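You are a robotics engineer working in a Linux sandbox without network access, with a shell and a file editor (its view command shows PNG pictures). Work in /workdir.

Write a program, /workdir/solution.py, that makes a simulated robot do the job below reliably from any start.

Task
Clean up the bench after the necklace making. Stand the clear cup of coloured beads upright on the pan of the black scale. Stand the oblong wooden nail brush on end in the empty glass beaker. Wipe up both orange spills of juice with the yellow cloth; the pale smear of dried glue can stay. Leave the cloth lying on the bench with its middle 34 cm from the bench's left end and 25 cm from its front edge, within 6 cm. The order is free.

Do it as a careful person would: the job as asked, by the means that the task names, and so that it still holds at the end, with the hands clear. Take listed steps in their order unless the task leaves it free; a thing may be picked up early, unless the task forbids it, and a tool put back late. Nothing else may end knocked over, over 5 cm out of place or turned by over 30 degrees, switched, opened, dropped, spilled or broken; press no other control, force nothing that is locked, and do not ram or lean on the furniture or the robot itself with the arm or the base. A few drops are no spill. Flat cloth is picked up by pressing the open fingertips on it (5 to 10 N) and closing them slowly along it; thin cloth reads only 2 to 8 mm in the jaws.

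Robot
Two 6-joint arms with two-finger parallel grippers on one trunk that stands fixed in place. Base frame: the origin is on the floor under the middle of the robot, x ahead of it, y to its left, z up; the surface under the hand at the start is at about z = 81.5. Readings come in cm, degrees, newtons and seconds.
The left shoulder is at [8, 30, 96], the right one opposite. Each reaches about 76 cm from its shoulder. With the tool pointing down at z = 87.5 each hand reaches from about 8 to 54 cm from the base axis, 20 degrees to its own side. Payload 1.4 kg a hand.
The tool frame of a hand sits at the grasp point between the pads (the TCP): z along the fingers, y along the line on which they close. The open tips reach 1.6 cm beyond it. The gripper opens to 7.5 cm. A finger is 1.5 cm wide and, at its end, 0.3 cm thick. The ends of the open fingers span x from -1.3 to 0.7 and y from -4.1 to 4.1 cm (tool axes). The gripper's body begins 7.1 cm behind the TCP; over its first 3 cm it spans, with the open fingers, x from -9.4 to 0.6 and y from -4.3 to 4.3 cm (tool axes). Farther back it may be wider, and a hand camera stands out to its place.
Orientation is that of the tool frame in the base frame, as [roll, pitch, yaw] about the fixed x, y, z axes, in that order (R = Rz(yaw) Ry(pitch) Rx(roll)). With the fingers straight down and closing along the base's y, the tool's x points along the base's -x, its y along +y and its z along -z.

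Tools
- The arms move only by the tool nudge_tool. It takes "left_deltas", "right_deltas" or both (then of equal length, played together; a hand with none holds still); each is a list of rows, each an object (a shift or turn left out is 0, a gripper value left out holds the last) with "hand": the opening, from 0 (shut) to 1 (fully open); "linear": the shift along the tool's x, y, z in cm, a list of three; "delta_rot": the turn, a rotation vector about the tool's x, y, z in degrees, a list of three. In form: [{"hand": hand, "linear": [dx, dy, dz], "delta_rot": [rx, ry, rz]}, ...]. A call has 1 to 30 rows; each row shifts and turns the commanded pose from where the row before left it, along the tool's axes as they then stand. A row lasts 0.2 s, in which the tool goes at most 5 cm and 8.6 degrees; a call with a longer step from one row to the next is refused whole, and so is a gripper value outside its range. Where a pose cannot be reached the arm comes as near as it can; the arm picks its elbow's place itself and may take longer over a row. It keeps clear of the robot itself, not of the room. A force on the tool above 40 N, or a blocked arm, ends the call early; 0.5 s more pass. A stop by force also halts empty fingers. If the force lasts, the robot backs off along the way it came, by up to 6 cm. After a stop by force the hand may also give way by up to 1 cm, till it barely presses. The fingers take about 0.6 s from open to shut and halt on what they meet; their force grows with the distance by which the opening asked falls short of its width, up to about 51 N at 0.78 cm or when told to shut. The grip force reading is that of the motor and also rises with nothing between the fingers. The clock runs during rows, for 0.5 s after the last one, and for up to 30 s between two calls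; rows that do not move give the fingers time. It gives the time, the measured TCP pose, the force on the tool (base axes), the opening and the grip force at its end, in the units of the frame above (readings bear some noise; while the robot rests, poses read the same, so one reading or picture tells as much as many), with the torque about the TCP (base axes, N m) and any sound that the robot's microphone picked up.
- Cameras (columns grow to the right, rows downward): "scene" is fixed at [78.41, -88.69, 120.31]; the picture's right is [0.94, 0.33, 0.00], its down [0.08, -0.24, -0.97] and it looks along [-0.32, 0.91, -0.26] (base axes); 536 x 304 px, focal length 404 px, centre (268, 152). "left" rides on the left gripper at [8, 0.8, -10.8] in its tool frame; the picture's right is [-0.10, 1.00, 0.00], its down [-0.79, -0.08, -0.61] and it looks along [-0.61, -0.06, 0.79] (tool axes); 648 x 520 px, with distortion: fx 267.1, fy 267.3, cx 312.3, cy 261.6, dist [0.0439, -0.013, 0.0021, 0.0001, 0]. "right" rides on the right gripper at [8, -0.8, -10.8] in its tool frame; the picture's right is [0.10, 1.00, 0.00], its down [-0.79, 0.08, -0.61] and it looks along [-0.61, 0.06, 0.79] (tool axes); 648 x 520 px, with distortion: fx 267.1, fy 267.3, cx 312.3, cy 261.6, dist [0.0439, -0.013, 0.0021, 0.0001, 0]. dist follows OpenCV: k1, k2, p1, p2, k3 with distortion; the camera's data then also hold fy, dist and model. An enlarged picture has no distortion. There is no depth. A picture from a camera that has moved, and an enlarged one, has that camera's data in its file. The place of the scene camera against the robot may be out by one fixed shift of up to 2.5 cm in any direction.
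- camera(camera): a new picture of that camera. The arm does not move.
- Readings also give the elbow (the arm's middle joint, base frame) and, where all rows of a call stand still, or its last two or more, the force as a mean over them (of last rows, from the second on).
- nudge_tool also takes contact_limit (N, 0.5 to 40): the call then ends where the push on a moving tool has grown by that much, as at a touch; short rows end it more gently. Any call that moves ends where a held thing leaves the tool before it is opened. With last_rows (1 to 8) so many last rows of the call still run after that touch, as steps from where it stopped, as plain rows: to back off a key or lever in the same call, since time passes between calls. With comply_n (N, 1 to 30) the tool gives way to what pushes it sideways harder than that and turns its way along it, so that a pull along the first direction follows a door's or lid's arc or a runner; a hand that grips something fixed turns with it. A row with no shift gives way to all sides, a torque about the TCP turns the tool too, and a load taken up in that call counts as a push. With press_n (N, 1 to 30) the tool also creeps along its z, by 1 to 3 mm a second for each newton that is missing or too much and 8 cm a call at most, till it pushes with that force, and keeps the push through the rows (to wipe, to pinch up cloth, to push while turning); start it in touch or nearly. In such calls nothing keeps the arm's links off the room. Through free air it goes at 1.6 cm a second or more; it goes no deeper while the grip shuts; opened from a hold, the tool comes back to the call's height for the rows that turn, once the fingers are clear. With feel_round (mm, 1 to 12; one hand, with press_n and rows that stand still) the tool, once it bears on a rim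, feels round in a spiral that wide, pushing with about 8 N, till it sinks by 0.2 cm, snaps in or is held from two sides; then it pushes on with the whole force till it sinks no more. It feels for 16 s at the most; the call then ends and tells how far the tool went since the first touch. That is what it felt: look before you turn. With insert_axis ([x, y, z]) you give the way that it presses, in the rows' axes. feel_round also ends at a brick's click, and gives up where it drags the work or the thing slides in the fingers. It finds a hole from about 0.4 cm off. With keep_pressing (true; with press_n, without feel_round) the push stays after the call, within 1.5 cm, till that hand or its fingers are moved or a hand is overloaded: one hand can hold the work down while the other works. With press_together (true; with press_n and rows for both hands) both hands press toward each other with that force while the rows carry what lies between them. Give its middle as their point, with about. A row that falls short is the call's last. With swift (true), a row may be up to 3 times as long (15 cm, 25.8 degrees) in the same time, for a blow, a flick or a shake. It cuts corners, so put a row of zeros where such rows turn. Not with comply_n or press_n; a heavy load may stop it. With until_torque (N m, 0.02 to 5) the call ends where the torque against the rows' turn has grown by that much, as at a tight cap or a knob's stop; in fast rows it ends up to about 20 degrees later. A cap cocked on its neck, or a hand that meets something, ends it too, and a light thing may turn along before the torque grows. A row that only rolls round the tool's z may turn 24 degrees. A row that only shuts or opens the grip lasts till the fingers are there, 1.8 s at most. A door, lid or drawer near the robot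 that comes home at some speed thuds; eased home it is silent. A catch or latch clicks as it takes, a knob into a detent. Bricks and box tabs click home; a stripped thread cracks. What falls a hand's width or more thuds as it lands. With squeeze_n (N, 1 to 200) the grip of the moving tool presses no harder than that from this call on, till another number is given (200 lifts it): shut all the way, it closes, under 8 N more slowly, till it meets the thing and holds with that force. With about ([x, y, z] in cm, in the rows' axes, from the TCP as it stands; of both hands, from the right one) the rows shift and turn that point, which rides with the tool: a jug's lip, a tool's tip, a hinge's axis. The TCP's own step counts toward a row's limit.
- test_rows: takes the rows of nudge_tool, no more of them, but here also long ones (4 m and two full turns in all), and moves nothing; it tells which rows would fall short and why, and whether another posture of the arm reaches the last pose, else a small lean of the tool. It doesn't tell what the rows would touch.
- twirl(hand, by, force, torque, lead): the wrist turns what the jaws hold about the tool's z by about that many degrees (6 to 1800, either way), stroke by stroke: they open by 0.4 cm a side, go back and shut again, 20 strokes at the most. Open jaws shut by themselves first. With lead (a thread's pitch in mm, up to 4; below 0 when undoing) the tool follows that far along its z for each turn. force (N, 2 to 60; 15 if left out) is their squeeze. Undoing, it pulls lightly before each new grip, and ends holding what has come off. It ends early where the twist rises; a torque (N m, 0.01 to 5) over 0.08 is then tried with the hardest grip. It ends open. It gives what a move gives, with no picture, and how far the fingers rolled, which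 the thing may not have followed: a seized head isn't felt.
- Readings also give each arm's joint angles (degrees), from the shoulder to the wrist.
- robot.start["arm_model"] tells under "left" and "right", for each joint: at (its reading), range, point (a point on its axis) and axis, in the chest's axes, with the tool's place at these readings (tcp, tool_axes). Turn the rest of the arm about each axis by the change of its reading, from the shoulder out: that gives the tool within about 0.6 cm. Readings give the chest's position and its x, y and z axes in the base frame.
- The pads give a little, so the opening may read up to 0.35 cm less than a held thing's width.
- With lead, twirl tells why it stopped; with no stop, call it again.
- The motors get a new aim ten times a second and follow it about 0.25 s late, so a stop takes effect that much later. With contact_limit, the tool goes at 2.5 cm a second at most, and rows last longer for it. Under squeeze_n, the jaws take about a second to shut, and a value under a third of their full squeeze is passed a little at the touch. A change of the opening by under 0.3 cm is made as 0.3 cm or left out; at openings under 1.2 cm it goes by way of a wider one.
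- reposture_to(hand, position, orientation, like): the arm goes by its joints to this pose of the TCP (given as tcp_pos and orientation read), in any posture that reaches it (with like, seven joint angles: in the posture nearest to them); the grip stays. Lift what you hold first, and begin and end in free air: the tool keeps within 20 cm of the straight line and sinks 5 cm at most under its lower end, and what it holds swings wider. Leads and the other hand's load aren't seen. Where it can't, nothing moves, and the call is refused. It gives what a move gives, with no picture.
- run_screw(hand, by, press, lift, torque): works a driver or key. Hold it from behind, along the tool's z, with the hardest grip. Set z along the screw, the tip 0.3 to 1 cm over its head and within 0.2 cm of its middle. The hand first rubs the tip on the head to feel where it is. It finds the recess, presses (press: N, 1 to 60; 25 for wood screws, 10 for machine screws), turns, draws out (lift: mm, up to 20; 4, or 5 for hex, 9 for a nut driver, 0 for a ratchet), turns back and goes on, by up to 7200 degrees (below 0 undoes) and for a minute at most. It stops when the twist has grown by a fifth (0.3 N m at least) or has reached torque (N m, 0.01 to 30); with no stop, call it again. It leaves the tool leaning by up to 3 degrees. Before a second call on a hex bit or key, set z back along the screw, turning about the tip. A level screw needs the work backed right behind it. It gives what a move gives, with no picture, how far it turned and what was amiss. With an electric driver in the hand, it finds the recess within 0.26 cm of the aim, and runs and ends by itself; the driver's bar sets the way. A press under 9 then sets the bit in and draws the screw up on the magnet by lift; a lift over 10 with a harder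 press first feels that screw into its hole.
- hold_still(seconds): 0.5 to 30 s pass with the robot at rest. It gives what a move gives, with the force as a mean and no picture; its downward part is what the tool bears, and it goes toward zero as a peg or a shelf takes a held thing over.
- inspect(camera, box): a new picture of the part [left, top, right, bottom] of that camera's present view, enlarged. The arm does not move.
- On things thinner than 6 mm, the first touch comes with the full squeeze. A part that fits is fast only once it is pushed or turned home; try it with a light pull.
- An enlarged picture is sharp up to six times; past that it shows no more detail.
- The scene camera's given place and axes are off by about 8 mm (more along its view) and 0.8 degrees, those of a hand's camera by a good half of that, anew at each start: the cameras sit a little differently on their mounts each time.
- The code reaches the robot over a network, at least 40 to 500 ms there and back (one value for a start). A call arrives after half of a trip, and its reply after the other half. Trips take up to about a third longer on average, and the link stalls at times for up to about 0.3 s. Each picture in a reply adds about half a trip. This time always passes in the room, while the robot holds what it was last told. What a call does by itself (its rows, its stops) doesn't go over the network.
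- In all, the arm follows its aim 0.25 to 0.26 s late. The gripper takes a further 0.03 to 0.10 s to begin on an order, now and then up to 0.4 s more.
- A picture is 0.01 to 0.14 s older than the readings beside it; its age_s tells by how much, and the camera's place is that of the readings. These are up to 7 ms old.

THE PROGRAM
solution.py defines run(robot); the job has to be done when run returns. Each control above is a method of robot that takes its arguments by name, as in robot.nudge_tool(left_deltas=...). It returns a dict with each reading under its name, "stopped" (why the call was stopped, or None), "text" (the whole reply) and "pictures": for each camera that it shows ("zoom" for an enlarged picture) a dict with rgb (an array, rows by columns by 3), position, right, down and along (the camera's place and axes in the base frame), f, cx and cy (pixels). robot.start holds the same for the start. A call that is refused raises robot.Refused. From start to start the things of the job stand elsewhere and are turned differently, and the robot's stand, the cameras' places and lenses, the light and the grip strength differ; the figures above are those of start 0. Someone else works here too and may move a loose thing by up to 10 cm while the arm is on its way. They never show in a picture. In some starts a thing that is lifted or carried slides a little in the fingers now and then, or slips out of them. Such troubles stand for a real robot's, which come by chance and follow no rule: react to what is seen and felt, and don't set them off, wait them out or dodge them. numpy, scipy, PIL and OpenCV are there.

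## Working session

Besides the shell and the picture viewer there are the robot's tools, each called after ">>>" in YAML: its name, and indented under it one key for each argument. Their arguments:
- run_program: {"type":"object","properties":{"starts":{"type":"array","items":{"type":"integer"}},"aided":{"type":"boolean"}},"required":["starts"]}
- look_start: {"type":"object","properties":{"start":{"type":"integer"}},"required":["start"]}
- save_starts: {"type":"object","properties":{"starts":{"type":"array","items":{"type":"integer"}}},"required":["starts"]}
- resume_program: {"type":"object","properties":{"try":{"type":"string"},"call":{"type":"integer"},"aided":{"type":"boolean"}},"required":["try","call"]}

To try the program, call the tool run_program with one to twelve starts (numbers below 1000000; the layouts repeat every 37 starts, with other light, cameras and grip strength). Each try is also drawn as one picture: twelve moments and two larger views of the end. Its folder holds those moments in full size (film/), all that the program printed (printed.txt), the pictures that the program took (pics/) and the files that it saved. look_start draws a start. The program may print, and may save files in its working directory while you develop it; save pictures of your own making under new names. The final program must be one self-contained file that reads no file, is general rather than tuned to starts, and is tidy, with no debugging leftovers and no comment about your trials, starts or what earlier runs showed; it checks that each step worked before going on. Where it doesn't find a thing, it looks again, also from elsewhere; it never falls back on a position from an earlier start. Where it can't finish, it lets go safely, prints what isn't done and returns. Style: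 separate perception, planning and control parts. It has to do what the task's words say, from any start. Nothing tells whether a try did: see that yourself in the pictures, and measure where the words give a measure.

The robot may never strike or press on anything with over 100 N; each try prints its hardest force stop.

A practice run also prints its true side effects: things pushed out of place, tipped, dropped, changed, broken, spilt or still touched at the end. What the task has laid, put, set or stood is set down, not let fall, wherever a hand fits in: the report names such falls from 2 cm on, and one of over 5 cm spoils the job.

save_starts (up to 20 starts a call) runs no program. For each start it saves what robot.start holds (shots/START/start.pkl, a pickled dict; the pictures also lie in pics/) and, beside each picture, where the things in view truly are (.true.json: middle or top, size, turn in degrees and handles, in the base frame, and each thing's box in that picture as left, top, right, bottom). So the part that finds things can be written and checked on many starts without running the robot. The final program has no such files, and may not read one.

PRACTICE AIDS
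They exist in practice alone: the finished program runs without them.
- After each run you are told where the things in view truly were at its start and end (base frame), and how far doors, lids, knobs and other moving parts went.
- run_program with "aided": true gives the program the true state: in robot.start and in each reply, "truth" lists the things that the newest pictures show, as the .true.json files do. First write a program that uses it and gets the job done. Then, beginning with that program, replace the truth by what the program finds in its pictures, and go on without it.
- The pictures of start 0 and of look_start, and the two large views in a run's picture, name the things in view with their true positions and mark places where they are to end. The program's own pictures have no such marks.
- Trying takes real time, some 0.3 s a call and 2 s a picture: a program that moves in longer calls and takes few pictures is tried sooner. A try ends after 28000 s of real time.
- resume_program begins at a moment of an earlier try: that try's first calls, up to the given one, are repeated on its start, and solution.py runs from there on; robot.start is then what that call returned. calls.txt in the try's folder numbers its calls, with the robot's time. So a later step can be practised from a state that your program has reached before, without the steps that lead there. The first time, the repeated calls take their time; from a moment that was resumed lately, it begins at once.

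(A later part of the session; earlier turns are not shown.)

```bash
cd /workdir && cat src/p3_planning.py | head -c 29500
```

```text
# ======================================================================================
# Planning: obstacles, routes and grasps
# ======================================================================================

@dataclass
class Prism:
    """An upright obstacle: a rectangle widened by `radius`."""

    pose: Pose
    top: float
    radius: float = 0.0
    half: tuple = (0.0, 0.0)

    def distance(self, points):
        """Negative for points within it."""
        def from_corner(a, b):
            return np.hypot(np.maximum(a, 0), np.maximum(b, 0)) + np.minimum(np.maximum(a, b), 0)

        local = np.abs(self.pose.local(points)[..., :2]) - self.half
        beside = from_corner(local[..., 0], local[..., 1]) - self.radius
        return from_corner(beside, points[..., 2] - self.top)


def upright(point):
    return Pose(np.asarray(point, float), np.eye(3))


CUP_TAPER = (CUP_RIM_RADIUS - CUP_FOOT_RADIUS) / CUP_HEIGHT
ROBOT_PLATE = Prism(upright([0, 0, 0]), 88.7, half=(15.6, 45))
BENCH_TOP = Prism(upright([0, 0, 0]), BENCH_Z - 0.3, half=(100, 150))   # a touch does no harm
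ANYTHING_ON_BENCH = Prism(upright([0, 0, 0]), BENCH_Z + BEAKER_HEIGHT + 1, half=(100, 150))
CLOTH_CELL, JUICE_CELL = 0.3, 0.15   # the spacing of the points that stand for them
LAST_DROPS = 0.3                     # square cm of juice that count as wiped
CLOTH_TOLERANCE = 3.5


@dataclass
class Scene:
    """What is known of the bench. A thing is None while its place is unknown."""

    corner: np.ndarray = None   # front left corner of the bench top
    scale: Pose = None
    cup: np.ndarray = None      # middle of its foot
    beaker: np.ndarray = None   # middle of its rim
    brush: Pose = None          # while it lies on the bench
    brush_in_beaker: bool = False
    stamp: Pose = None
    card: np.ndarray = None     # points that it covered at first
    cloth: np.ndarray = None    # points that it covers
    spills: np.ndarray = None   # points that the puddles covered at first
    juice: np.ndarray = None    # points that have not been seen clean since
    bare: cKDTree = None        # points of the bench with nothing on them

    def obstacles(self, *ignore):
        found = {"plate": ROBOT_PLATE, "bench": BENCH_TOP}
        if self.scale is not None:
            found["scale"] = Prism(self.scale, BENCH_Z + SCALE_HEIGHT + 0.2,
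                                   half=(SCALE_LENGTH / 2, SCALE_WIDTH / 2))
        if self.cup is not None:
            found["cup"] = Prism(upright(self.cup), self.cup[2] + CUP_HEIGHT, CUP_RIM_RADIUS)
        if self.beaker is not None:
            found["beaker"] = Prism(upright(self.beaker), self.beaker[2] + 0.6, BEAKER_RADIUS)
        if self.brush is not None:
            across = on_bench([*self.brush.p[:2], bearing(grasp_frame(self.brush, 0).R[:, 1])])
            *half, height = np.abs(across.local(self.brush.apply(BRUSH_BODY))).max(axis=0)
            found["brush"] = Prism(across, BENCH_Z + height + 0.2, half=half)
        if self.stamp is not None:
            found["stamp foot"] = Prism(self.stamp, BENCH_Z + STAMP_FOOT[2],
                                        half=np.array(STAMP_FOOT[:2]) / 2)
            found["stamp knob"] = Prism(self.stamp, BENCH_Z + STAMP_HEIGHT, STAMP_KNOB_RADIUS)
        return [prism for name, prism in found.items() if name not in ignore]

    def brush_parts(self):
        if self.brush_in_beaker:
            rings = [circle(BEAKER_RADIUS, z) for z in (0.6, -BEAKER_HEIGHT)]
            return [self.beaker + np.concatenate(rings)]
        return [] if self.brush is None else [self.brush.apply(BRUSH_BODY)]

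    def cup_parts(self):
        return [] if self.cup is None else [self.cup + CUP_POINTS]

    def stamp_parts(self):
        if self.stamp is None:
            return []
        half = np.array(STAMP_FOOT) * [0.5, 0.5, 0] + 0.4
        return [self.stamp.apply(box_corners(-half, half + STAMP_FOOT[2] * Z)),
                self.stamp.apply(box_corners((-2, -2, 0), (2, 2, STAMP_HEIGHT + 0.4)))]

    def beside_spills(self):
        """The things that the cloth could push along: their points, and the fingers' gap to them."""
        things = [(self.beaker, BEAKER_RADIUS + 3.5), (self.card, 5.0)]
        return [(np.atleast_2d(points), gap) for points, gap in things if points is not None]

    def cloth_goal(self):
        return self.corner + [CLOTH_FROM_FRONT, -CLOTH_FROM_LEFT, 0]

    def cup_is_on_pan(self):
        if self.scale is None or self.cup is None:
            return False
        offset = self.scale.local(self.cup)[:2] - [PAN_OFFSET, 0]
        return np.abs(offset).max() < PAN_WIDTH / 2 - CUP_FOOT_RADIUS

    def juice_is_gone(self):
        return self.juice is not None and len(self.juice) * JUICE_CELL ** 2 < LAST_DROPS

    def beaker_is_on_juice(self):
        return (self.beaker is not None
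                and level_distance(self.juice, self.beaker).min() < BEAKER_RADIUS + 1.8)

    def cloth_is_in_place(self):
        return (self.cloth is not None
                and level_distance(self.cloth.mean(axis=0), self.cloth_goal()) < CLOTH_TOLERANCE)


def hand_spheres(opening):
    """Spheres (x, y, z, radius) in the tool frame that stand for the fingers, body and camera."""
    spheres = [(8.7, 0, -11.8, 2.7), (4.5, 0, -12, 1.6), (1, 0, -12, 1.6), (-4.4, 0, -12.5, 3.2)]
    spheres += [(x, y, z, 0.3) for x in np.linspace(-9.2, 0.5, 5) for y in (-4.1, -2, 0, 2, 4.1)
                for z in (-6.5, -9.8)]
    for z in (1.6, 1.0, 0.4, -0.2, -0.8, -1.4, -2.0, -2.8, -3.7, -4.8, -6.5):
        back = np.interp(-z, (-1.6, 2, 3.7, 4.8), (-0.7, -3.9, -6.5, -9.6))
        thick = np.interp(-z, (-1.6, 1, 4.8), (0.3, 0.8, 2.3))
        spheres += [(x, side * (opening / 2 + out), z, 0) for x in np.linspace(0.55, back, 5)
                    for side in (-1, 1) for out in (0, thick)]
    return np.array(spheres, float)


def clearance(model, q, opening, obstacles, load=None):
    """For each posture, the gap from the arm, with the points `load` in its hand, to each obstacle."""
    elbow, joint, wrist, tcp, axes = model.chain(q + model.offset)
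    local = hand_spheres(opening)
    if load is not None:
        local = np.concatenate([local, np.insert(load, 3, 0, axis=1)])
    points = model.drift + np.concatenate(
        [tcp[:, None] + local[:, :3] @ axes.transpose(0, 2, 1),
         np.stack([wrist, joint, (2 * joint + elbow) / 3], axis=1)], axis=1)
    columns = [Prism(upright(model.base), 102, 6.0), Prism(upright(model.base * [1, -1, 1]), 126, 8.0)]
    gaps = np.stack([obstacle.distance(points) for obstacle in obstacles + columns], axis=1)
    return (gaps - np.append(local[:, 3], [4.0, 4.0, 3.5])).min(axis=2)


def comfort(model, poses, opening, obstacles, load=None, gap=1.0):
    """How well the arm takes each pose of a stack: below 0 not at all, 1 well, 1.5 at the most."""
    q = model.joints_for(poses)
    score = np.minimum((model.slack(q) - 2) / 8, 1.5)
    for part in np.array_split(np.flatnonzero(score > 0), 1 + len(q) // 400):
        room = clearance(model, q[part], opening, obstacles, load).min(axis=1)
        score[part] = np.minimum(score[part], room / gap - 0.1)
    return score


def choices(*options):
    """Every combination of the options, as one flat array for each."""
    return [column.ravel() for column in np.meshgrid(*options, indexing="ij")]


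def joint_line(a, b, step=3.0):
    return np.linspace(a, b, int(np.abs(b - a).max() / step) + 2)


def straight_line(model, a, b):
    """The joints along a straight move of the tool."""
    return np.array([model.joints_for(pose) for pose in [a] + a.line_to(b, 1.0, 3.0)])


def is_clear(model, path, ends, opening, obstacles, load):
    """Whether a path keeps its distance. Near its given ends it may be as close as they are."""
    if model.slack(path).min() < min(0.5, model.slack(ends).min() - 0.1):
        return False
    at_ends = clearance(model, ends, opening, obstacles, load)
    away = np.linalg.norm(model.true_pose(path).p[:, None] - model.true_pose(ends).p, axis=-1)
    needed = np.minimum((at_ends - 0.3 + 0.12 * away[..., None]).min(axis=1), 1.8)
    return bool((clearance(model, path, opening, obstacles, load) >= needed).all())


def plan_route(model, start, goal, opening, obstacles, load=None):
    """Legs of joint postures from start to goal, by way of higher postures where needed."""
    ends = np.array([start, goal])
    nodes = list(ends)
    for q in ends:
        nodes += [model.joints_for(model.true_pose(q).shifted(lift * Z)) for lift in (4, 8, 12)]
        nodes += [np.array([q[0], *high, 90, q[5] / 2]) for high in ((5, 85, 80), (15, 65, 72))]
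    nodes = [q for i, q in enumerate(nodes) if i < 2 or model.slack(q) > 2]
    queue, done = [(0.0, [0])], set()
    while queue:
        cost, trail = heapq.heappop(queue)
        legs = [joint_line(nodes[a], nodes[b]) for a, b in zip(trail, trail[1:])]
        if trail[-1] in done or legs and not is_clear(model, legs[-1], ends, opening, obstacles, load):
            continue
        if trail[-1] == 1:
            return legs
        done.add(trail[-1])
        for i in set(range(len(nodes))) - done:
            effort = np.linalg.norm((nodes[i] - nodes[trail[-1]]) * [1, 1, 1, 0.6, 0.4, 0.2])
            heapq.heappush(queue, (cost + effort + 10, trail + [i]))
    raise Trouble("no free route for the arm")


def plan_level_route(model, start, goal, opening, obstacles, load):
    """Legs between two tool poses that keep the load level: up, across, round obstacles, down."""
    ends = np.array([model.joints_for(start), model.joints_for(goal)])
    aside = unit(np.cross(Z, goal.p - start.p + 1e-3 * X))
    halfway = start.R @ Rotation.from_rotvec(start.turn_to(goal) / 2, degrees=True).as_matrix()
    options = sorted(zip(*choices((1.5, 4, 7, 10), (0, -5, 5, -10, 10, -16, 16), (0.5, 0.2))),
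                     key=lambda option: 2 * option[0] + abs(option[1]))
    for lift, detour, share in options:
        z = max(start.p[2], goal.p[2]) + lift
        middle = Pose(at_height(start.p + share * (goal.p - start.p) + detour * aside, z), halfway)
        stops = [start, Pose(at_height(start.p, z), start.R), *[middle] * bool(detour),
                 Pose(at_height(goal.p, z), goal.R), goal]
        legs = [straight_line(model, a, b) for a, b in zip(stops, stops[1:])]
        if is_clear(model, np.concatenate(legs), ends, opening, obstacles, load):
            return legs
    return None


def plan_look(eyes, points, obstacles):
    """The arm and tool pose whose camera shows most of the points, from near and steeply above.

    `eyes` holds one earlier picture from each open hand, which tells what its camera can see.
    """
    middle, plans = at_height(points.mean(axis=0), BENCH_Z), []
    for eye in eyes:
        turn, tilt, back, height = choices(np.arange(-60, 61, 20), np.arange(-12, 49, 10),
                                           (0, 5, 10, 15, 20), (22, 26, 30, 34))
        yaw = bearing(middle - eye.model.base) + turn
        axes = tool_axes(yaw, tilt)
        cameras = middle - back[:, None] * heading(yaw) + np.outer(height, Z)
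        poses = Pose(cameras - axes @ eye.mount.p, axes)
        shown = eye.sees(eye.tool.apply((points - poses.p[:, None]) @ axes)).mean(axis=1)
        score = 6 * shown + 20 * height / (height ** 2 + back ** 2) - np.abs(turn) / 600
        score[comfort(eye.model, poses, FULL_OPENING, obstacles, gap=3) < 0.3] = 0
        plans.append((score.max(), eye.model.side, poses[score.argmax()]))
    score, side, pose = max(plans, key=lambda plan: plan[0])
    if score < 3:
        raise Trouble("no arm can look at that place")
    return side, pose


APPROACH = 9.0   # a grasp is neared from this far


@dataclass
class Transfer:
    """How one arm takes a thing and where it puts it. `held` is the thing's pose in the tool frame."""

    side: str
    opening: float
    pick: Pose
    place: Pose
    held: Pose
    score: float
    approach: float = APPROACH


def standoff(poses, distance):
    """Away from a grasp: back along fingers that slant from the camera, else straight up."""
    away = np.where(poses.R[..., 2:, 0] < 0, -poses.R[..., 2], Z)
    return poses.shifted(distance * away)


def approach_comfort(model, poses, opening, obstacles, gap, approach=APPROACH):
    return np.min([comfort(model, standoff(poses, back), opening, obstacles, gap=gap)
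                   for back in (0, 3, approach)], axis=0)


CUP_POINTS = np.concatenate([circle(CUP_FOOT_RADIUS + CUP_TAPER * z, z, 14)
                             for z in np.linspace(0, CUP_HEIGHT, 4)])


def rim_grasp(wall, tilt):
    """The tool in the cup's frame, pinching its left (+1) or right (-1) wall flat from above."""
    depth, axes = 2.3, tool_axes(0, tilt)
    tips = axes @ np.array([0.5, 0, 1.6]), axes @ np.array([-0.7, 0, 1.6])
    lowest = np.minimum(tips[0][:, 2], tips[1][:, 2])
    back = tips[0][:, 0] - (lowest + depth - tips[0][:, 2]) * np.tan(np.radians(tilt))
    front = tips[1][:, 0] + depth * np.tan(np.radians(np.maximum(42 - tilt, 0)))
    rim = Pose(np.outer(wall * (CUP_RIM_RADIUS - 0.2), Y) + CUP_HEIGHT * Z,
               rot(X, -wall * np.degrees(np.arctan(CUP_TAPER))))
    return rim.times(Pose(np.outer(-(back + front) / 2, X) - np.outer(lowest + depth, Z), axes))


def plan_cup(models, scene):
    """The best way to pinch the cup's rim and stand it on the pan with one tilt of the hand."""
    opening, plans = 3.8, []
    wall, tilt = choices((-1, 1), np.arange(10, 56, 5.0))
    grasps = rim_grasp(wall, tilt)
    for model in models:
        grasp, turn = choices(np.arange(len(wall)), np.arange(-75, 76, 15.0))
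        picks = Pose(scene.cup, rot(Z, bearing(scene.cup - model.base) + turn)).times(grasps[grasp])
        taking = np.minimum(
            approach_comfort(model, picks, opening, scene.obstacles("cup"), 1.5),
            comfort(model, picks.shifted(4 * Z), opening, scene.obstacles("cup"), gap=1.5))
        taking = (taking - np.abs(turn) / 300).reshape(len(wall), -1)
        grasp, turn, short = choices(np.arange(len(wall)), np.arange(-30, 31, 10.0), (0.3, 1.2, 2.0))
        pan = scene.scale.apply([PAN_OFFSET, 0, SCALE_HEIGHT])
        spots = pan - np.outer(short, heading(bearing(pan - model.base)))
        places = Pose(spots, rot(Z, bearing(pan - model.base) + turn)).times(grasps[grasp])
        putting = np.min([comfort(model, places.shifted(lift * Z), opening, scene.obstacles("cup"))
                          for lift in (0, 4)], axis=0)
        putting = (putting - np.abs(turn) / 300 - short / 3).reshape(len(wall), -1)
        for k in range(len(wall)):
            place = places[k * putting.shape[1] + putting[k].argmax()]
            plans += [Transfer(model.side, opening, picks[k * taking.shape[1] + i], place,
                               grasps[k].inverse(),
                               min(taking[k, i], putting[k].max() + 0.5) - tilt[k] / 100)
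                      for i in np.argsort(-taking[k])[:3]
                      if taking[k, i] > 0 and putting[k].max() > -0.5]
    for plan in sorted(plans, key=lambda plan: -plan.score)[:25]:
        model = next(model for model in models if model.side == plan.side)
        if plan_level_route(model, plan.pick.shifted(Z), plan.place.shifted(1.5 * Z), 0.5,
                            scene.obstacles("cup"), plan.held.apply(CUP_POINTS)):
            return plan
    raise Trouble("no way to carry the cup to the scale")


BRUSH_POINTS = np.concatenate([BRUSH_BODY[:16] * [scale, 1, flip]
                               for scale in (1, 0.4) for flip in (1, -1)])
GRIP_FROM_END, GRIP_ABOVE_MIDDLE = 1.5, 0.5
BRUSH_RELEASE = 4.3   # the opening that lets the brush go inside the beaker


def stands(brush):
    return np.all(brush.R[..., 2, 0] > 0.7)


def grasp_frame(brush, flips):
    """The brush's frame, with z up if it lies: as it is (0), or for a grasp from the other side (1)."""
    turns = 180 * np.asarray(flips)
    if stands(brush):
        return Pose(brush.p, brush.R @ rot(X, turns))
    return Pose(brush.p, rot(Z, bearing(brush.R[..., 0]) + turns))


def end_grasp(tilt):
    """The tool in the brush's frame, on its +x end and slanted towards the other end."""
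    return Pose(np.array([BRUSH_LENGTH / 2 - GRIP_FROM_END, 0, GRIP_ABOVE_MIDDLE]), tool_axes(0, -tilt))


def hanging_in_beaker(beaker, yaw, lean, held):
    """The tool's pose when the held brush hangs as deep in the beaker as the fingers allow.

    `lean` is the brush's angle from upright; its middle is in the middle of the beaker.
    """
    down = -held.R[..., 0]
    axes = tool_axes(yaw, np.degrees(np.arctan2(down[..., 0], down[..., 2])) - lean)
    middle = (axes @ held.p[..., None])[..., 0]
    fingers = hand_spheres(BRUSH_RELEASE)[:, :3] @ np.swapaxes(axes, -1, -2)
    over_rim = np.abs(level_distance(fingers, middle[..., None, :]) - BEAKER_RADIUS) < 0.55
    z = np.maximum(beaker[2] - np.where(over_rim, fingers[..., 2], 1.0).min(axis=-1),
                   beaker[2] - BEAKER_HEIGHT + 0.4 + BRUSH_LENGTH / 2 - middle[..., 2])
    return Pose((beaker - middle) * [1, 1, 0] + z[..., None] * Z, axes)


def hover_over_beaker(place, held, height=BRUSH_LENGTH + 0.5):
    return place.shifted(height * (place.R @ held.R)[..., 0])


def peek_at_beaker(model, beaker, yaw, lean, held):
    """The brush high, slanted and beside the beaker, so that the camera has the whole rim in view."""
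    axes = hanging_in_beaker(beaker, yaw, lean + 15, held).R
    beside = beaker + rot(Z, yaw) @ [-3, 7.3 * model.sign, 2.6]
    return Pose(beside - axes @ held.apply(-BRUSH_LENGTH / 2 * X), axes)


def plan_insertion(model, scene, held):
    """The best yaw and lean in which an arm lowers the held brush into the beaker, and its score."""
    turn, lean = choices(np.arange(-90, 91, 7.5), (0.0, 3.0, 6.0, 9.0))
    yaw = bearing(scene.beaker - model.base) + turn
    places = hanging_in_beaker(scene.beaker, yaw, lean, held)
    others = scene.obstacles("brush", "beaker")
    stops = (peek_at_beaker(model, scene.beaker, yaw, lean, held), hover_over_beaker(places, held),
             places, places.backed(6))
    score = np.min([comfort(model, poses, BRUSH_RELEASE, others, gap=1.5) for poses in stops], axis=0)
    best = np.argmax(np.where(score > 0, score - lean / 12 - np.abs(turn) / 200, score - 9))
    return yaw[best], lean[best], score[best] - lean[best] / 20


def end_grasp_options(models, scene, brushes):
    """For each arm, end and slant: the scores of a stack of brush poses, and how it is done."""
    obstacles = scene.obstacles("brush")
    tilts, approach = ((60, 70, 50, 80, 40), 5.0) if stands(brushes) else ((25, 30, 20, 15), APPROACH)
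    for model, tilt in [(model, tilt) for model in models for tilt in tilts]:
        held = end_grasp(tilt).inverse()
        yaw, lean, putting = plan_insertion(model, scene, held)
        if putting < 0.1:
            continue
        place = hanging_in_beaker(scene.beaker, yaw, lean, held)
        for end, opening in [(end, opening) for end in (0, 1) for opening in (6.2, 5.2)]:
            picks = grasp_frame(brushes, end).times(end_grasp(tilt))
            taking = np.minimum(approach_comfort(model, picks, opening, obstacles, 0.5, approach),
                                comfort(model, picks.shifted(4 * Z), opening, obstacles, gap=0.5))
            score = (np.minimum(taking, min(putting, 1.1)) - 0.15 * (opening < 6)
                     - abs(tilt - tilts[0] - 2) / 50)
            yield Transfer(model.side, opening, picks, place, held, score, approach)


def plan_brush(models, scene):
    """The way to take the brush by one end and lower it into the beaker, or None."""
    best = max(end_grasp_options(models, scene, scene.brush[None]),
               key=lambda plan: plan.score[0], default=None)
    if best is None or best.score[0] < (-0.3 if stands(scene.brush) else 0.35):
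        return None
    return replace(best, pick=best.pick[0], score=best.score[0])


def plan_brush_turn(models, scene):
    """The way to lay the brush down anew, so that an arm can then take it by one end."""
    if stands(scene.brush):
        raise Trouble("no way to take the standing brush")
    x, y, yaw = choices(np.arange(26, 51, 4.0), np.arange(-42, 63, 4.0), np.arange(0, 180, 22.5))
    spots = Pose(np.stack([x, y, np.full(len(x), scene.brush.p[2])], axis=1), rot(Z, yaw))
    footprint = np.array([(a, b, 0) for a in np.linspace(-6, 6, 7) for b in (-3, 0, 3)])
    corners = spots.p[:, None] + footprint @ spots.R.transpose(0, 2, 1)
    own = (np.abs(grasp_frame(scene.brush, 0).local(corners)[..., :2]) < [7.5, 5]).all(axis=-1)
    on_top = (corners[..., 0] > scene.corner[0] + 2) & (corners[..., 1] < scene.corner[1] - 2)
    spots = spots[(((scene.bare.query(corners[..., :2])[0] < 0.6) | own) & on_top).all(axis=1)]
    later = np.max([np.full(len(spots.p), -1.0)]
                   + [plan.score for plan in end_grasp_options(models, scene, spots)], axis=0)
    spots, later = spots[later > 0.4], later[later > 0.4]
    obstacles, plans = scene.obstacles("brush"), []
    for model, end, tilt, opening in [(model, end, tilt, opening) for model in models for end in (0, 1)
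                                      for tilt in (0, 15, 30) for opening in (6.2, 5.2)]:
        grasp = Pose(GRIP_ABOVE_MIDDLE * Z, tool_axes(0, tilt))
        pick = grasp_frame(scene.brush, [end]).times(grasp)
        taking = approach_comfort(model, pick, opening, obstacles, 0.5)[0] - 0.15 * (opening < 6)
        for flip in (0, 1) if taking > 0 and len(later) else ():
            places = grasp_frame(spots, flip).times(grasp)
            putting = np.minimum(approach_comfort(model, places, 5.2, obstacles, 0.5), later)
            score = (putting.clip(-9, 1.2) + taking
                     - level_distance(spots.p, scene.brush.p) / 60 - tilt / 200)
            score[model.slack(model.joints_for(places)) < 4] = -9
            plans.append(Transfer(model.side, opening, pick[0], places[score.argmax()],
                                  grasp.inverse(), score.max()))
    best = max(plans, key=lambda plan: plan.score, default=None)
    if best is None or best.score < -1:
        raise Trouble("no way to take the brush")
    return best


PUSH_OPENING, PINCH_OPENING = 4.0, 5.0


def plan_push(models, scene):
    """The arm and the two tool poses that slide the beaker's foot a little way off the juice."""
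    way, length = choices(np.arange(0, 360, 15.0), np.arange(2.0, 9.0, 0.5))
    ahead, foot = heading(way), at_height(scene.beaker, BENCH_Z + 1)
    feet, others = foot + length[:, None] * ahead, scene.obstacles("beaker")
    gap = cKDTree(scene.juice).query(feet)[0] - BEAKER_RADIUS
    room = np.min([prism.distance(feet) for prism in scene.obstacles("beaker", "bench")]
                  + [cKDTree(scene.cloth).query(feet)[0], feet[:, 0] - scene.corner[0]], axis=0)
    cost = np.maximum(3.5 - gap, 0) + 3 * np.maximum(length - 4.5, 0) + length / 10
    cost[(gap < 2) | (room < BEAKER_RADIUS + 1)] = np.inf
    cradle = Pose(foot + 2.2 * Z - (BEAKER_RADIUS + 0.35) * ahead, tool_axes(way + 180, -15))
    starts, ends = cradle.shifted(-1.5 * ahead), cradle.shifted(length[:, None] * ahead)
    ease = np.array([np.minimum(approach_comfort(model, starts, PUSH_OPENING, scene.obstacles(), 1.0),
                                approach_comfort(model, ends, PUSH_OPENING, others, 1.0))
                     for model in models])
    costs = np.where(ease > 0.3, cost - ease, np.inf)
    arm, best = np.unravel_index(costs.argmin(), costs.shape)
    if not np.isfinite(costs.min()):
        raise Trouble("no arm can slide the beaker off the juice")
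    return models[arm].side, starts[best], ends[best]


def on_tips(point, axes):
    """The tool with the lowest corner of its fingertips at a point."""
    corners = np.array([(0.55, 0, 1.6), (-0.7, 0, 1.6)]) @ np.swapaxes(axes, -1, -2)
    return Pose(point - corners.mean(axis=-2) * [1, 1, 0] - corners[..., 2:].min(axis=-2) * Z, axes)


def leading_spot(cloth, towards, inset=3.5):
    """A spot within the cloth's edge, on the side from which it is pulled towards a point."""
    around = cKDTree(cloth).query_ball_point(cloth, inset, return_length=True)
    within = cloth[around > 0.97 * around.max()]
    middle = cloth.mean(axis=0)
    ahead, aside, _ = ((within - middle) @ rot(Z, bearing(towards - middle))).T
    return within[np.argmax(ahead - 0.6 * np.abs(aside))]


def zigzag(juice, ahead, lead, overrun, dwell=0):
    """Fingertip points that cross the juice in the direction `ahead`, swinging from side to side."""
    frame = Pose(at_height(juice[0], BENCH_Z + 0.6), rot(Z, bearing(ahead)))
    low, high = frame.local(juice).min(axis=0), frame.local(juice).max(axis=0)
    along = np.pad(np.arange(low[0] - lead, high[0] + overrun, 1.7), (0, dwell), mode="edge")
    return frame.apply([(x, (low[1] + high[1]) / 2 + 2 * (-1) ** k, 0) for k, x in enumerate(along)])


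def long_stroke(scene):
    """A stroke over all the juice. It swings out a little further, since the cloth lags behind."""
    stroke = zigzag(scene.juice, -X, 1, 7.5)
    return stroke + np.clip((stroke.mean(axis=0) - scene.cloth.mean(axis=0)) @ Y, -1.5, 1.5) * Y


def patch_stroke(scene):
    """A stroke over the largest remnant. It heads for a thing close by, so the cloth trails away."""
    juice = scene.juice
    densest = juice[cKDTree(juice).query_ball_point(juice, 2.0, return_length=True).argmax()]
    patch = juice[level_distance(juice, densest) < 4]
    for points, gap in scene.beside_spills():
        nearest = points[level_distance(points, densest).argmin()]
        if level_distance(nearest, patch).min() < gap + 3:
            return zigzag(patch, nearest - densest, 7, 0, dwell=4)
    return zigzag(patch, -X, 1, 4.5)


def wiping_way(scene):
    """Fingertip points that pull the cloth over the juice, then back to its place.

    Spread out, it takes all the juice in one long stroke and is folded over on the way back.
    Once folded, it takes one remnant at a time, backing off first so that no flap sweeps ahead.
    """
    spread = len(scene.cloth) * CLOTH_CELL ** 2 > 350
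    stroke = long_stroke(scene) if spread else patch_stroke(scene)
    stroke[:, 0] = np.maximum(stroke[:, 0], scene.corner[0] + 3.5)
    end, lift = scene.cloth_goal() + (3.5 if spread else 1) * X, (6 if spread else 3) * Z
    turn = at_height(stroke[-2:].mean(axis=0), BENCH_Z)
    back = np.linspace(turn + 4 * unit(end - turn), end - 5 * X, 4) + lift
    way = np.array([*stroke, *back, end + 1.2 * Z])
    for points, gap in scene.beside_spills():
        short = np.maximum(gap - cKDTree(points[:, :2]).query(way[:, :2])[0], 0)
        way += short[:, None] * unit((way - points.mean(axis=0)) * [1, 1, 0])
    ahead = at_height(turn - stroke[:2].mean(axis=0), 0)
    spot = leading_spot(scene.cloth, turn + ahead, 3.5 if spread else 2.8)
    run_up = (spot - way[0]) @ unit(ahead)
    backing_off = [spot - run_up * unit(ahead) + lift / 2] if run_up > 1 else []
    return [spot, *backing_off, *way]


def laying_way(scene):
    """Fingertip points that pull the cloth's middle to its place."""
    shift = scene.cloth_goal() - scene.cloth.mean(axis=0)
    spot = leading_spot(scene.cloth, scene.cloth_goal())
    return [spot, *np.linspace(spot + Z, spot + shift + unit(shift) + Z, 4)]


def plan_drag(models, scene, way):
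    """The arm and tool poses that take the fingertips along a way, from a pinch at its start.

    The hand's attitude is the cheapest sequence: clear of things, steep, and changing little.
    """
    obstacles = scene.obstacles("bench")
    yaw, tilt = choices(np.arange(-90, 91, 15.0), np.arange(0, 46, 5.0))
    axes = tool_axes(yaw, tilt)
    change = ((yaw[:, None] - yaw) / 25) ** 2 + ((tilt[:, None] - tilt) / 20) ** 2
    plans = []
    for model in models:
        total, trails = (tilt / 12) ** 3 + np.abs(yaw) / 60, np.zeros((len(yaw), 0), int)
        for k, point in enumerate(way):
            poses = on_tips(point, axes)
            ease = (comfort(model, poses, 1.0, obstacles, gap=1.5) if 0 < k < len(way) - 1
                    else approach_comfort(model, poses, PINCH_OPENING, obstacles, 1.5))
            before = (total + change).argmin(axis=1) if k else np.arange(len(yaw))
            total = (total[before] + change[np.arange(len(yaw)), before] + tilt / 300
                     + np.where(ease > 0.1, 2 * np.maximum(1.1 - ease, 0), np.inf))
            trails = np.column_stack([trails[before], np.arange(len(yaw))])
        plans.append((total.min(), model.side,
                      [on_tips(point, axes[i]) for point, i in zip(way, trails[total.argmin()])]))
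    cost, side, poses = min(plans, key=lambda plan: plan[0])
    if not np.isfinite(cost):
        raise Trouble("no arm can pull the cloth that way")
    return side, poses
```

```bash
cd /workdir && cat src/p3_planning.py | tail -c +29501; cat src/p4_control.py
```

```text
# ======================================================================================
# Control: moving an arm and its hand
# ======================================================================================

FAST, CARRY, SLOW, WIPE, CREEP = 3.6, 1.8, 1.0, 0.6, 0.4   # cm in a row of 0.2 s
MOST_ROWS = 30


class Link:
    """The robot and its newest readings."""

    def __init__(self, robot):
        self.robot, self.state = robot, robot.start

    def call(self, name, **arguments):
        try:
            reply = getattr(self.robot, name)(**arguments)
        except self.robot.Refused as refusal:
            raise Trouble(f"the robot refused a move: {refusal}") from refusal
        if "time" in reply:
            self.state = reply
        return reply


def paced(model, path, speed):
    """Postures along a path, one for each row, starting and stopping softly."""
    poses = model.read_pose(path)
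    turns = Rotation.from_matrix(poses.R)
    effort = np.maximum(np.linalg.norm(np.diff(poses.p, axis=0), axis=1) / speed,
                        np.degrees((turns[:-1].inv() * turns[1:]).magnitude()) / min(4 * speed, 7.5))
    run = np.append(0, np.cumsum(effort + 1e-6))
    count = int(np.ceil(run[-1])) + 2
    shares = np.minimum(np.minimum(np.arange(count), np.arange(count)[::-1]) / 3 + 1 / 3, 1)
    marks = np.append(0, np.cumsum(shares)) * run[-1] / shares.sum()
    return np.stack([np.interp(marks, run, joint) for joint in path.T], axis=1)


@dataclass
class Load:
    """A thing in the hand."""

    name: str
    points: np.ndarray   # its surface, in its own frame
    held: Pose           # its pose in the tool frame
    home: Pose           # its pose before it was lifted
    width: float         # the opening that it gave
    release: float       # the opening that lets it go

    @property
    def hover(self):
        """How high it is held before it is set down. The brush needs room to swing in the fingers."""
        return 4.0 if self.name == "brush" else 1.5


class Arm:
    """Moves one arm by true poses. Rows are relative, so each move starts from the readings."""

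    def __init__(self, link, side):
        self.link, self.side = link, side
        self.model = ArmModel(side, link.state)
        self.load = None

    def reading(self, name):
        return self.link.state[f"{self.side}_{name}"]

    @property
    def joints(self):
        return np.delete(self.reading("joint angles"), 2)

    @property
    def tool(self):
        return self.model.true_pose(self.joints)

    @property
    def opening(self):
        return self.reading("gripper_width")

    @property
    def carried(self):
        """The points of the load in the tool frame."""
        return self.load and self.load.held.apply(self.load.points)

    def can_reach(self, pose):
        return self.model.slack(self.model.joints_for(pose)) > 2

    def has_load(self):
        return self.load is not None and self.opening > 0.45 * self.load.width

    def nudge(self, rows, **options):
        """Sends rows in one call. Returns why they were cut short, or None."""
        reply = self.link.call("nudge_tool", **options, **{f"{self.side}_deltas": rows})
        return reply["stopped"] or next((key for key in reply if "out of reach" in key), None)

    def play(self, rows, **options):
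        for first in range(0, len(rows), MOST_ROWS):
            stop = self.nudge(rows[first:first + MOST_ROWS], **options)
            if stop:
                raise Trouble(f"the {self.side} arm stopped: {stop}")
            if self.load is not None and not self.has_load():
                raise Trouble(f"the {self.load.name} has left the fingers")

    def follow(self, legs, speed):
        """Goes along legs of joint postures, the first of which begins where the arm is."""
        rows = []
        for leg in legs:
            if not np.isfinite(leg).all() or self.model.slack(leg[-1]) < -1:
                raise Trouble(f"the {self.side} arm cannot reach there")
            poses = self.model.read_pose(paced(self.model, leg, speed))
            rows += [{"linear": poses[i].local(poses.p[i + 1]).tolist(),
                      "delta_rot": poses[i].turn_to(poses[i + 1]).tolist()}
                     for i in range(len(poses.p) - 1)]
        self.play(rows)

    def travel(self, goal, obstacles, speed=FAST):
        """Goes to a posture or pose by a route that keeps clear of the obstacles."""
        q = self.model.joints_for(goal) if isinstance(goal, Pose) else goal
        if self.model.slack(q) < 0:
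            raise Trouble(f"the {self.side} arm cannot reach there")
        if np.abs(q - self.joints).max() > 1.5:
            legs = plan_route(self.model, self.joints, q, self.opening, obstacles, self.carried)
            self.follow(legs, speed)

    def carry(self, goal, obstacles):
        """Takes the load to a pose, level and low. All but the cup may go another way if need be."""
        legs = plan_level_route(self.model, self.tool, goal, self.opening, obstacles, self.carried)
        if legs is not None:
            self.follow(legs, SLOW)
        elif self.load.name != "cup":
            self.travel(goal, obstacles, CARRY)
        else:
            raise Trouble("no free way for the cup")

    def glide(self, *poses, speed=SLOW):
        """Goes through the poses in straight lines, without a stop."""
        lines = [straight_line(self.model, a, b) for a, b in zip([self.tool, *poses], poses)]
        self.follow([np.concatenate(lines)], speed)

    def settle(self, pose, speed=SLOW, within=0.2):
        """Goes straight to a pose and takes out what the soft joints leave of the way."""
        for lag in (2.5, 1.5, 1.3, 1.0):
            tool = self.tool
            if np.linalg.norm(pose.p - tool.p) < within and np.linalg.norm(tool.turn_to(pose)) < 1.2:
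                return
            self.glide(pose, speed=speed)
            if np.linalg.norm(pose.p - self.tool.p) > lag:
                raise Trouble(f"something holds the {self.side} hand back")

    def rise(self, height):
        """Lifts the hand as far as it can, leaning it or shifting it to keep it in reach."""
        tool = self.tool
        inward = unit((self.model.base - tool.p) * [1, 1, 0])
        for share, lean, back in zip(*choices((1, 0.7, 0.4), (0, 8, -8, 16, 24), (0, 3))):
            pose = Pose(tool.p + share * height * Z + back * inward,
                        rot(np.cross(Z, inward), lean) @ tool.R)
            if self.can_reach(pose):
                self.glide(pose, speed=CARRY)
                return

    def draw_back(self, length, height):
        """Draws the fingers back along themselves, then on and up as far as that is in reach."""
        tool = self.tool
        ends = [tool.backed(3 + share * (length - 3)).shifted(rise * height * Z)
                for share, rise in zip(*choices((1, 0.6, 0.3), (1, 0.6, 0.3)))]
        self.glide(tool.backed(3).shifted(Z), *[end for end in ends if self.can_reach(end)][:1])

    def jaw_rows(self, width, steps):
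        widths = np.linspace(self.opening, width, steps + 1)[1:]
        return [{"hand": float(np.clip(w / FULL_OPENING, 0, 1))} for w in widths] + [{}, {}]

    def open(self, width, steps=1):
        self.load = None
        if abs(width - self.opening) > 0.3:
            self.play(self.jaw_rows(width, steps))

    def grip(self, force):
        self.play(self.jaw_rows(0, 1), squeeze_n=force)

    def pinch(self):
        """Presses the open fingertips on the cloth just under them, draws them together and lifts."""
        self.play([{}] * 8, press_n=7)
        for steps in (12, 4, 3):   # folds that give way between the fingers end the call early
            if not self.nudge(self.jaw_rows(0, steps), press_n=7, squeeze_n=50):
                break
        pressed = self.tool.p[2]
        for _ in range(8):
            self.glide(self.tool.backed(1.0))
            if self.tool.p[2] > pressed + 0.4:
                return

    def look(self):
        picture = self.link.call("camera", camera=self.side)["pictures"][self.side]
        return View(picture, self.model, self.joints, self.opening)
```

```bash
cd /workdir && cat src/p5_job.py
```

```text
# ======================================================================================
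# The job
# ======================================================================================

PARKED = np.array([-50, 5, 89, 84, 90, -30.0])
SURVEY = np.array([PARKED, [-15, 0, 94, 84, 90, 0], [20, 0, 94, 84, 90, 0], [50, 5, 89, 84, 90, 20],
                   [45, 22, 66, 76, 90, 0], [10, 20, 70, 80, 90, 0], [-12, 25, 65, 80, 90, 0],
                   [-28, 20, 70, 80, 90, 30]])
SURVEY_SWINGS = (0, 12, -12)   # each new survey looks from other places than the last
ATTEMPTS = 8
SEARCH_REACH = 16.0


class Moved(Trouble):
    """A thing was found in a new place, so the step needs a new plan."""


class Job:
    def __init__(self, robot):
        link = Link(robot)
        self.arms = {side: Arm(link, side) for side in SIDES}
        self.models = [arm.model for arm in self.arms.values()]
        self.eyes = {}
        self.tries = Counter()
        self.scene = Scene()

    def unfinished(self):
        """What is still to do, in order, each with the step that does it."""
        scene = self.scene
        steps = [("the cup is not on the scale", scene.cup_is_on_pan(), self.cup_to_scale),
                 ("the brush is not in the beaker", scene.brush_in_beaker, self.brush_to_beaker),
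                 ("the juice is not wiped up", scene.juice_is_gone(), self.wipe),
                 ("the cloth is not in its place", scene.cloth_is_in_place(), self.lay_cloth)]
        return {name: step for name, done, step in steps if not done}

    def next_step(self):
        return next((step for step in self.unfinished().values() if self.tries[step] < ATTEMPTS), None)

    def attempt(self, step):
        """Runs a step. Returns whether the scene is still known well enough to go on."""
        self.tries[step] += 1
        try:
            step()
        except Moved as news:
            print(f"Planning anew: {news}.")
        except (Trouble, ValueError) as trouble:
            print(f"Looking again: {trouble}.")
            return False
        return True

    def work(self):
        """Does what is unfinished, with a new survey after each failure and one at the end."""
        while any(self.attempt(self.survey) for _ in SURVEY_SWINGS) and self.next_step():
            while self.next_step() and self.attempt(self.next_step()):
                pass

    # ---- moving about

    def use(self, side):
        """The arm of this side, with the other one out of its way."""
        self.arms[SIDES[side == SIDES[0]]].travel(PARKED, self.scene.obstacles())
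        return self.arms[side]

    def withdraw(self):
        """Puts back what a hand still holds, lifts both hands clear and swings them aside."""
        for arm in self.arms.values():
            if arm.has_load():
                self.put_back(arm)
            elif arm.opening < 3:
                arm.open(3)
            if clearance(arm.model, arm.joints[None], arm.opening, [ANYTHING_ON_BENCH]).min() < 2:
                arm.rise(9)
            arm.travel(PARKED, [ANYTHING_ON_BENCH, *self.scene.obstacles()])
            arm.open(FULL_OPENING)

    # ---- looking

    def tour(self, arm):
        """Pictures of the bench from high above. The first ones also calibrate the arm."""
        views, swing = [], SURVEY_SWINGS[(self.tries[self.survey] - 1) % len(SURVEY_SWINGS)]
        for posture in SURVEY + swing * np.eye(6)[0]:
            arm.travel(posture, [ANYTHING_ON_BENCH])
            views.append(arm.look())
        arm.travel(PARKED, [ANYTHING_ON_BENCH])
        if arm.side not in self.eyes:
            for calibrate in (calibrate_joints, calibrate_mount, calibrate_colour):
                calibrate(arm.model, views)
            self.eyes[arm.side] = views[0]
        return views

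    def survey(self):
        self.withdraw()
        self.perceive([view for arm in self.arms.values() for view in self.tour(arm)])

    def perceive(self, views):
        """Finds everything on the bench. What is not seen keeps its last known place."""
        scene = self.scene
        if scene.corner is None:
            scene.corner = find_bench(views, Grid((8, -70), (85, 85), 0.4))
        if scene.corner is None:
            raise Trouble("the bench's edges were not seen")
        front, left, _ = scene.corner
        grid = Grid((front - 1, -62), (82, left + 1), CLOTH_CELL)
        scene.bare = cKDTree(grid.points(0)[top_view(views, is_bench, grid, BENCH_Z)[0] > 0.6][:, :2])
        for name in ("scale", "cup", "cloth"):
            self.seek(name, views, grid)
        nearby = [] if scene.beaker is None else [Grid.around(scene.beaker, SEARCH_REACH, 0.3)]
        for area in [*nearby, grid]:
            if self.seek("beaker", views, area):
                break
        self.perceive_wood(views, grid)
        if scene.spills is None:
            scene.spills = find_spills(views, Grid((front, -62), (58, left), CLOTH_CELL))
        if scene.card is None:
            scene.card = find_card(views, grid)

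    def perceive_wood(self, views, grid):
        """Finds the brush and the stamp. Both are wooden, so each is hidden once it is known."""
        scene = self.scene
        if scene.brush is not None and scene.beaker is not None:
            grid = Grid.around(np.array([scene.brush.p, scene.beaker]), SEARCH_REACH + 4, 0.3)
        scene.brush_in_beaker = scene.beaker is not None and shows_wood_in(views, scene.beaker)
        scene.stamp = scene.stamp and find_stamp(views, Grid.around(scene.stamp.p, 4, 0.3))
        hide(views, scene.stamp_parts())
        fade_juice(views, scene.spills)
        finder = find_lying_brush if scene.stamp is None else find_brush
        scene.brush = None if scene.brush_in_beaker else finder(views, grid)
        hide(views, scene.brush_parts())
        front, left, _ = scene.corner
        scene.stamp = scene.stamp or find_stamp(views, Grid((front, -32), (70, left), 0.3))
        hide(views, scene.stamp_parts())

    def find_brush_again(self, views, grid):
        hide(views, self.scene.stamp_parts())
        fade_juice(views, self.scene.spills)
        if stands(self.scene.brush):
            return find_standing_brush(views, grid)
        return find_lying_brush(views, grid, self.scene.brush)

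    def find_standing_cup(self, views, grid):
        """The cup's foot, on the scale or on the bench."""
        scale = self.scene.scale
        if scale is not None:
            cup = find_cup(views, grid, BENCH_Z + SCALE_HEIGHT)
            half = np.array([SCALE_LENGTH, SCALE_WIDTH]) / 2
            if cup is not None and (np.abs(scale.local(cup)[:2]) < half).all():
                return cup
        return find_cup(views, grid)

    def seek(self, name, views, grid):
        """Whether the pictures show a thing; if so, the scene takes its new place."""
        finders = {"scale": find_scale, "cup": self.find_standing_cup, "brush": self.find_brush_again,
                   "cloth": find_cloth, "beaker": partial(find_beaker, cup=self.scene.cup)}
        found = finders[name](views, grid)
        if found is not None:
            setattr(self.scene, name, found)
        return found is not None

    def require(self, *names):
        for name in names:
            if getattr(self.scene, name) is None:
                raise Trouble(f"no {name} found")

    def place_of(self, name):
        self.require(name)
        thing = getattr(self.scene, name)
        return thing.p if isinstance(thing, Pose) else np.reshape(thing, (-1, 3)).mean(axis=0)

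    def spot(self, name, view):
        """Finds a thing round its last known place in one picture. Returns how far it has moved."""
        before = self.place_of(name)
        if not self.seek(name, [view], Grid.around(before, SEARCH_REACH, 0.2)):
            raise Trouble(f"the {name} is out of sight")
        return level_distance(self.place_of(name), before)

    def look_down_on(self, points):
        side, pose = plan_look(self.eyes.values(), points, self.scene.obstacles())
        arm = self.use(side)
        arm.open(FULL_OPENING)
        arm.travel(pose, self.scene.obstacles())
        return arm.look()

    # ---- taking and setting down

    def close_in(self, arm, name, plan):
        """Brings the open hand to a grasp, looking at the thing on the way and following it."""
        grasp = plan.pick
        arm.open(plan.opening)
        arm.travel(standoff(grasp, plan.approach), self.scene.obstacles())
        for back in (plan.approach, APPROACH / 2):
            arm.settle(standoff(grasp, back), within=0.4)
            moved = self.spot(name, arm.look())
            axes = grasp.times(plan.held).R
            if name == "brush":
                ends = grasp_frame(self.scene.brush, [0, 1]).R
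                axes = ends[np.argmax(ends[:, :, 1] @ axes[:, 1])]
            seen = Pose(self.place_of(name), axes).times(plan.held.inverse())
            if moved > 2.0 or np.linalg.norm(grasp.turn_to(seen)) > 12:
                arm.glide(standoff(grasp, plan.approach))
                raise Moved(f"the {name} has moved")
            grasp = seen
        arm.settle(grasp)
        return grasp

    def take(self, name, plan, points, force, widths):
        """Grips a thing and checks by the opening that it is between the fingers."""
        arm = self.use(plan.side)
        home = self.close_in(arm, name, plan).times(plan.held)
        arm.grip(force)
        if not widths[0] < arm.opening < widths[1]:
            arm.open(plan.opening)
            raise Trouble(f"the fingers did not shut on the {name}")
        arm.load = Load(name, points, plan.held, home, arm.opening, min(plan.opening, arm.opening + 2))
        return arm

    def hover(self, arm, place):
        """Carries the load to just above a pose."""
        goal = place.times(arm.load.held.inverse()).shifted(arm.load.hover * Z)
        arm.carry(goal, self.scene.obstacles(arm.load.name))
        arm.settle(goal, within=0.3)

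    def set_down(self, arm):
        """Lowers the hovering load till it bears on what is under it, lets go and draws back."""
        arm.glide(arm.tool.shifted(-(arm.load.hover + 0.5) * Z), speed=CREEP)
        arm.open(arm.load.release, steps=4)
        arm.glide(standoff(arm.tool, APPROACH))

    def put_back(self, arm):
        """Sets the load down where it was taken or, if no way leads there, right under the hand."""
        try:
            self.hover(arm, arm.load.home)
        except Trouble:
            if not arm.has_load():
                raise
            lowest = arm.tool.apply(arm.carried)[:, 2].min()
            arm.glide(arm.tool.shifted((BENCH_Z + arm.load.hover - lowest) * Z))
        self.set_down(arm)

    # ---- the cup

    def cup_to_scale(self):
        scene = self.scene
        self.require("cup", "scale")
        plan = plan_cup(self.models, scene)
        arm = self.take("cup", plan, CUP_POINTS, 15, (0.15, 1.2))
        place = plan.place.times(plan.held)
        self.hover(arm, place)
        view = arm.look()
        foot = view.tool.times(plan.held).p
        seen = find_cup([view], Grid.around(foot, 8, 0.2), foot[2])
        if seen is None or level_distance(seen, foot) > 2.5:
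            raise Trouble("the cup does not hang in the hand as it should")
        if not scale_is_at(view, scene.scale):
            raise Trouble("the scale is not under the cup")
        self.set_down(arm)
        scene.cup = place.p
        self.spot("cup", arm.look())
        if not scene.cup_is_on_pan():
            raise Trouble("the cup is not on the pan")

    # ---- the brush

    def take_brush(self, plan):
        return self.take("brush", plan, BRUSH_POINTS, 50, (BRUSH_WIDTH - 1.2, BRUSH_WIDTH + 0.6))

    def turn_brush(self):
        """Lays the brush down anew, so that it can be taken by one end."""
        plan = plan_brush_turn(self.models, self.scene)
        arm = self.take_brush(plan)
        place = plan.place.times(plan.held)
        self.hover(arm, place)
        self.set_down(arm)
        self.scene.brush = place
        self.spot("brush", arm.look())

    def brush_to_beaker(self):
        scene = self.scene
        self.require("brush", "beaker")
        plan = plan_brush(self.models, scene)
        if plan is None:
            self.turn_brush()
            plan = plan_brush(self.models, scene)
        if plan is None:
            raise Moved("the brush still lies awkwardly")
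        arm = self.take_brush(plan)
        wood = arm.load.home.local(scene.brush.apply(BRUSH_WOOD))
        arm.glide(arm.tool.shifted(4 * Z))
        self.check_brush(arm, wood)
        self.lower_into_beaker(arm, self.bring_over_beaker(arm, wood))
        scene.brush = None
        scene.brush_in_beaker = shows_wood_in([arm.look()], scene.beaker)
        if not scene.brush_in_beaker:
            raise Trouble("the brush does not show in the beaker")

    def check_brush(self, arm, wood):
        """Measures how the brush sits in the hand now. Returns the picture, with the brush blanked."""
        view = arm.look()
        seen = find_held_brush(view, arm.load.held, wood)
        if seen is None:
            raise Trouble("the brush does not sit in the hand as it should")
        arm.load.held = seen
        hide([view], [view.tool.times(seen).apply(BRUSH_BODY)])
        return view

    def bring_over_beaker(self, arm, wood):
        """Carries the brush till it hangs over the beaker's middle. Returns the pose to lower it to."""
        scene, load = self.scene, arm.load
        for _ in range(ATTEMPTS):
            yaw, lean, score = plan_insertion(arm.model, scene, load.held)
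            if score < -0.4:
                raise Trouble("the beaker is out of this hand's reach")
            surroundings = Prism(upright(scene.beaker), scene.beaker[2], BEAKER_RADIUS + 10)
            arm.travel(peek_at_beaker(arm.model, scene.beaker, yaw, lean, load.held),
                       scene.obstacles("brush") + [surroundings], CARRY)
            held = load.held
            moved = self.spot("beaker", self.check_brush(arm, wood))
            if moved > 1.5 or np.linalg.norm(held.turn_to(load.held)) > 8:
                continue
            held = load.held
            place = hanging_in_beaker(scene.beaker, yaw, lean, held)
            arm.glide(hover_over_beaker(place, held, BRUSH_LENGTH + 1.5), speed=CARRY)
            arm.settle(hover_over_beaker(place, held))
            view = self.check_brush(arm, wood)
            lower_ends = [pose.apply(-BRUSH_LENGTH / 2 * X) for pose in (held, load.held)]
            if beaker_is_at(view, scene.beaker) and np.linalg.norm(np.subtract(*lower_ends)) < 0.7:
                load.held = held
                return place
        raise Trouble("the brush does not come to rest over the beaker")

    def lower_into_beaker(self, arm, place):
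        held = arm.load.held
        try:
            for height in (BRUSH_LENGTH - 3.5, 1.5):
                arm.settle(hover_over_beaker(place, held, height), within=0.3)
            arm.glide(place, speed=CREEP)
        except Trouble:
            if arm.has_load():
                arm.glide(hover_over_beaker(place, held, BRUSH_LENGTH + 2))
            raise
        arm.open(BRUSH_RELEASE)
        arm.draw_back(8, 5)

    # ---- the cloth

    def inspect_cloth(self):
        """Finds where the cloth lies and what is left of the juice."""
        scene = self.scene
        middle = self.place_of("cloth")
        views = [self.look_down_on(np.concatenate([scene.cloth[::40], middle + circle(15, count=24)]))]
        if scene.spills is not None:
            margin = np.concatenate([scene.spills[::20] + step for step in circle(4, count=4)])
            if views[0].sees(margin).min() < 0.5:
                views.append(self.look_down_on(margin))
        if not self.seek("cloth", views, Grid.around(middle, SEARCH_REACH + 14, CLOTH_CELL)):
            raise Trouble("the cloth is out of sight")
        if scene.spills is not None:
            view = views[-1]
            grid = Grid(scene.spills.min(axis=0) - 4, scene.spills.max(axis=0) + 4, JUICE_CELL)
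            cloth = find_cloth([view], Grid.around(middle, SEARCH_REACH + 14, CLOTH_CELL))
            hide([view], scene.brush_parts() + scene.stamp_parts() + scene.cup_parts())
            scene.juice = find_juice(view, grid, scene.cloth if cloth is None else cloth, scene.spills,
                                     scene.spills if scene.juice is None else scene.juice)

    def drag_cloth(self, way):
        """Pinches the cloth at the first point of a way, takes it along the rest and lets go."""
        scene = self.scene
        side, (pinch, *poses) = plan_drag(self.models, scene, way)
        arm = self.use(side)
        arm.open(PINCH_OPENING)
        arm.travel(standoff(pinch, APPROACH), scene.obstacles())
        arm.settle(standoff(pinch, APPROACH / 2), within=0.6)
        view = arm.look()
        around = way[0] + circle(2.0, count=12)
        if sample(is_cloth(view), view.project(around))[view.sees(around) > 0.5].mean() < 0.7:
            arm.glide(standoff(pinch, APPROACH))
            self.inspect_cloth()
            raise Moved("the cloth is not under the fingers")
        arm.settle(pinch.shifted(0.8 * Z), within=0.4)
        arm.pinch()
        if arm.opening < 0.12:
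            raise Trouble("the fingers did not catch the cloth")
        arm.load = Load("cloth", np.array([1.6 * Z]), upright([0, 0, 0]), pinch.shifted(Z),
                        arm.opening, PINCH_OPENING)
        arm.settle(pinch.shifted(1.2 * Z), within=0.5)
        arm.glide(*poses, speed=WIPE)
        arm.open(PINCH_OPENING)
        arm.glide(standoff(poses[-1], APPROACH))
        scene.cloth = scene.cloth + (scene.cloth_goal() - self.place_of("cloth"))
        self.inspect_cloth()

    def look_at_beaker(self):
        self.spot("beaker", self.look_down_on(self.scene.beaker + circle(6, count=12)))

    def slide_beaker_aside(self):
        """Cradles the beaker's foot between the open fingers' edges and slides it off the juice."""
        self.look_at_beaker()
        side, start, end = plan_push(self.models, self.scene)
        arm = self.use(side)
        arm.open(PUSH_OPENING)
        arm.travel(standoff(start, APPROACH), self.scene.obstacles())
        arm.settle(standoff(start, APPROACH), within=0.4)
        arm.settle(start, within=0.4)
        arm.glide(end, speed=CREEP)
        clear = end.shifted(2 * unit(start.p - end.p))
        arm.glide(clear, standoff(clear, APPROACH))
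        self.scene.beaker = self.scene.beaker + end.p - start.p - 1.5 * unit(end.p - start.p)
        self.look_at_beaker()
        if self.scene.beaker_is_on_juice():
            raise Moved("the beaker is still on the juice")

    def wipe(self):
        self.require("spills")
        if self.scene.juice is None:
            self.inspect_cloth()
        if not self.scene.juice_is_gone():
            if self.scene.beaker_is_on_juice():
                self.slide_beaker_aside()
            self.drag_cloth(wiping_way(self.scene))

    def lay_cloth(self):
        self.require("cloth")
        self.drag_cloth(laying_way(self.scene))


def run(robot):
    job = Job(robot)
    job.work()
    for name in job.unfinished():
        print(f"Not done: {name}.")
```

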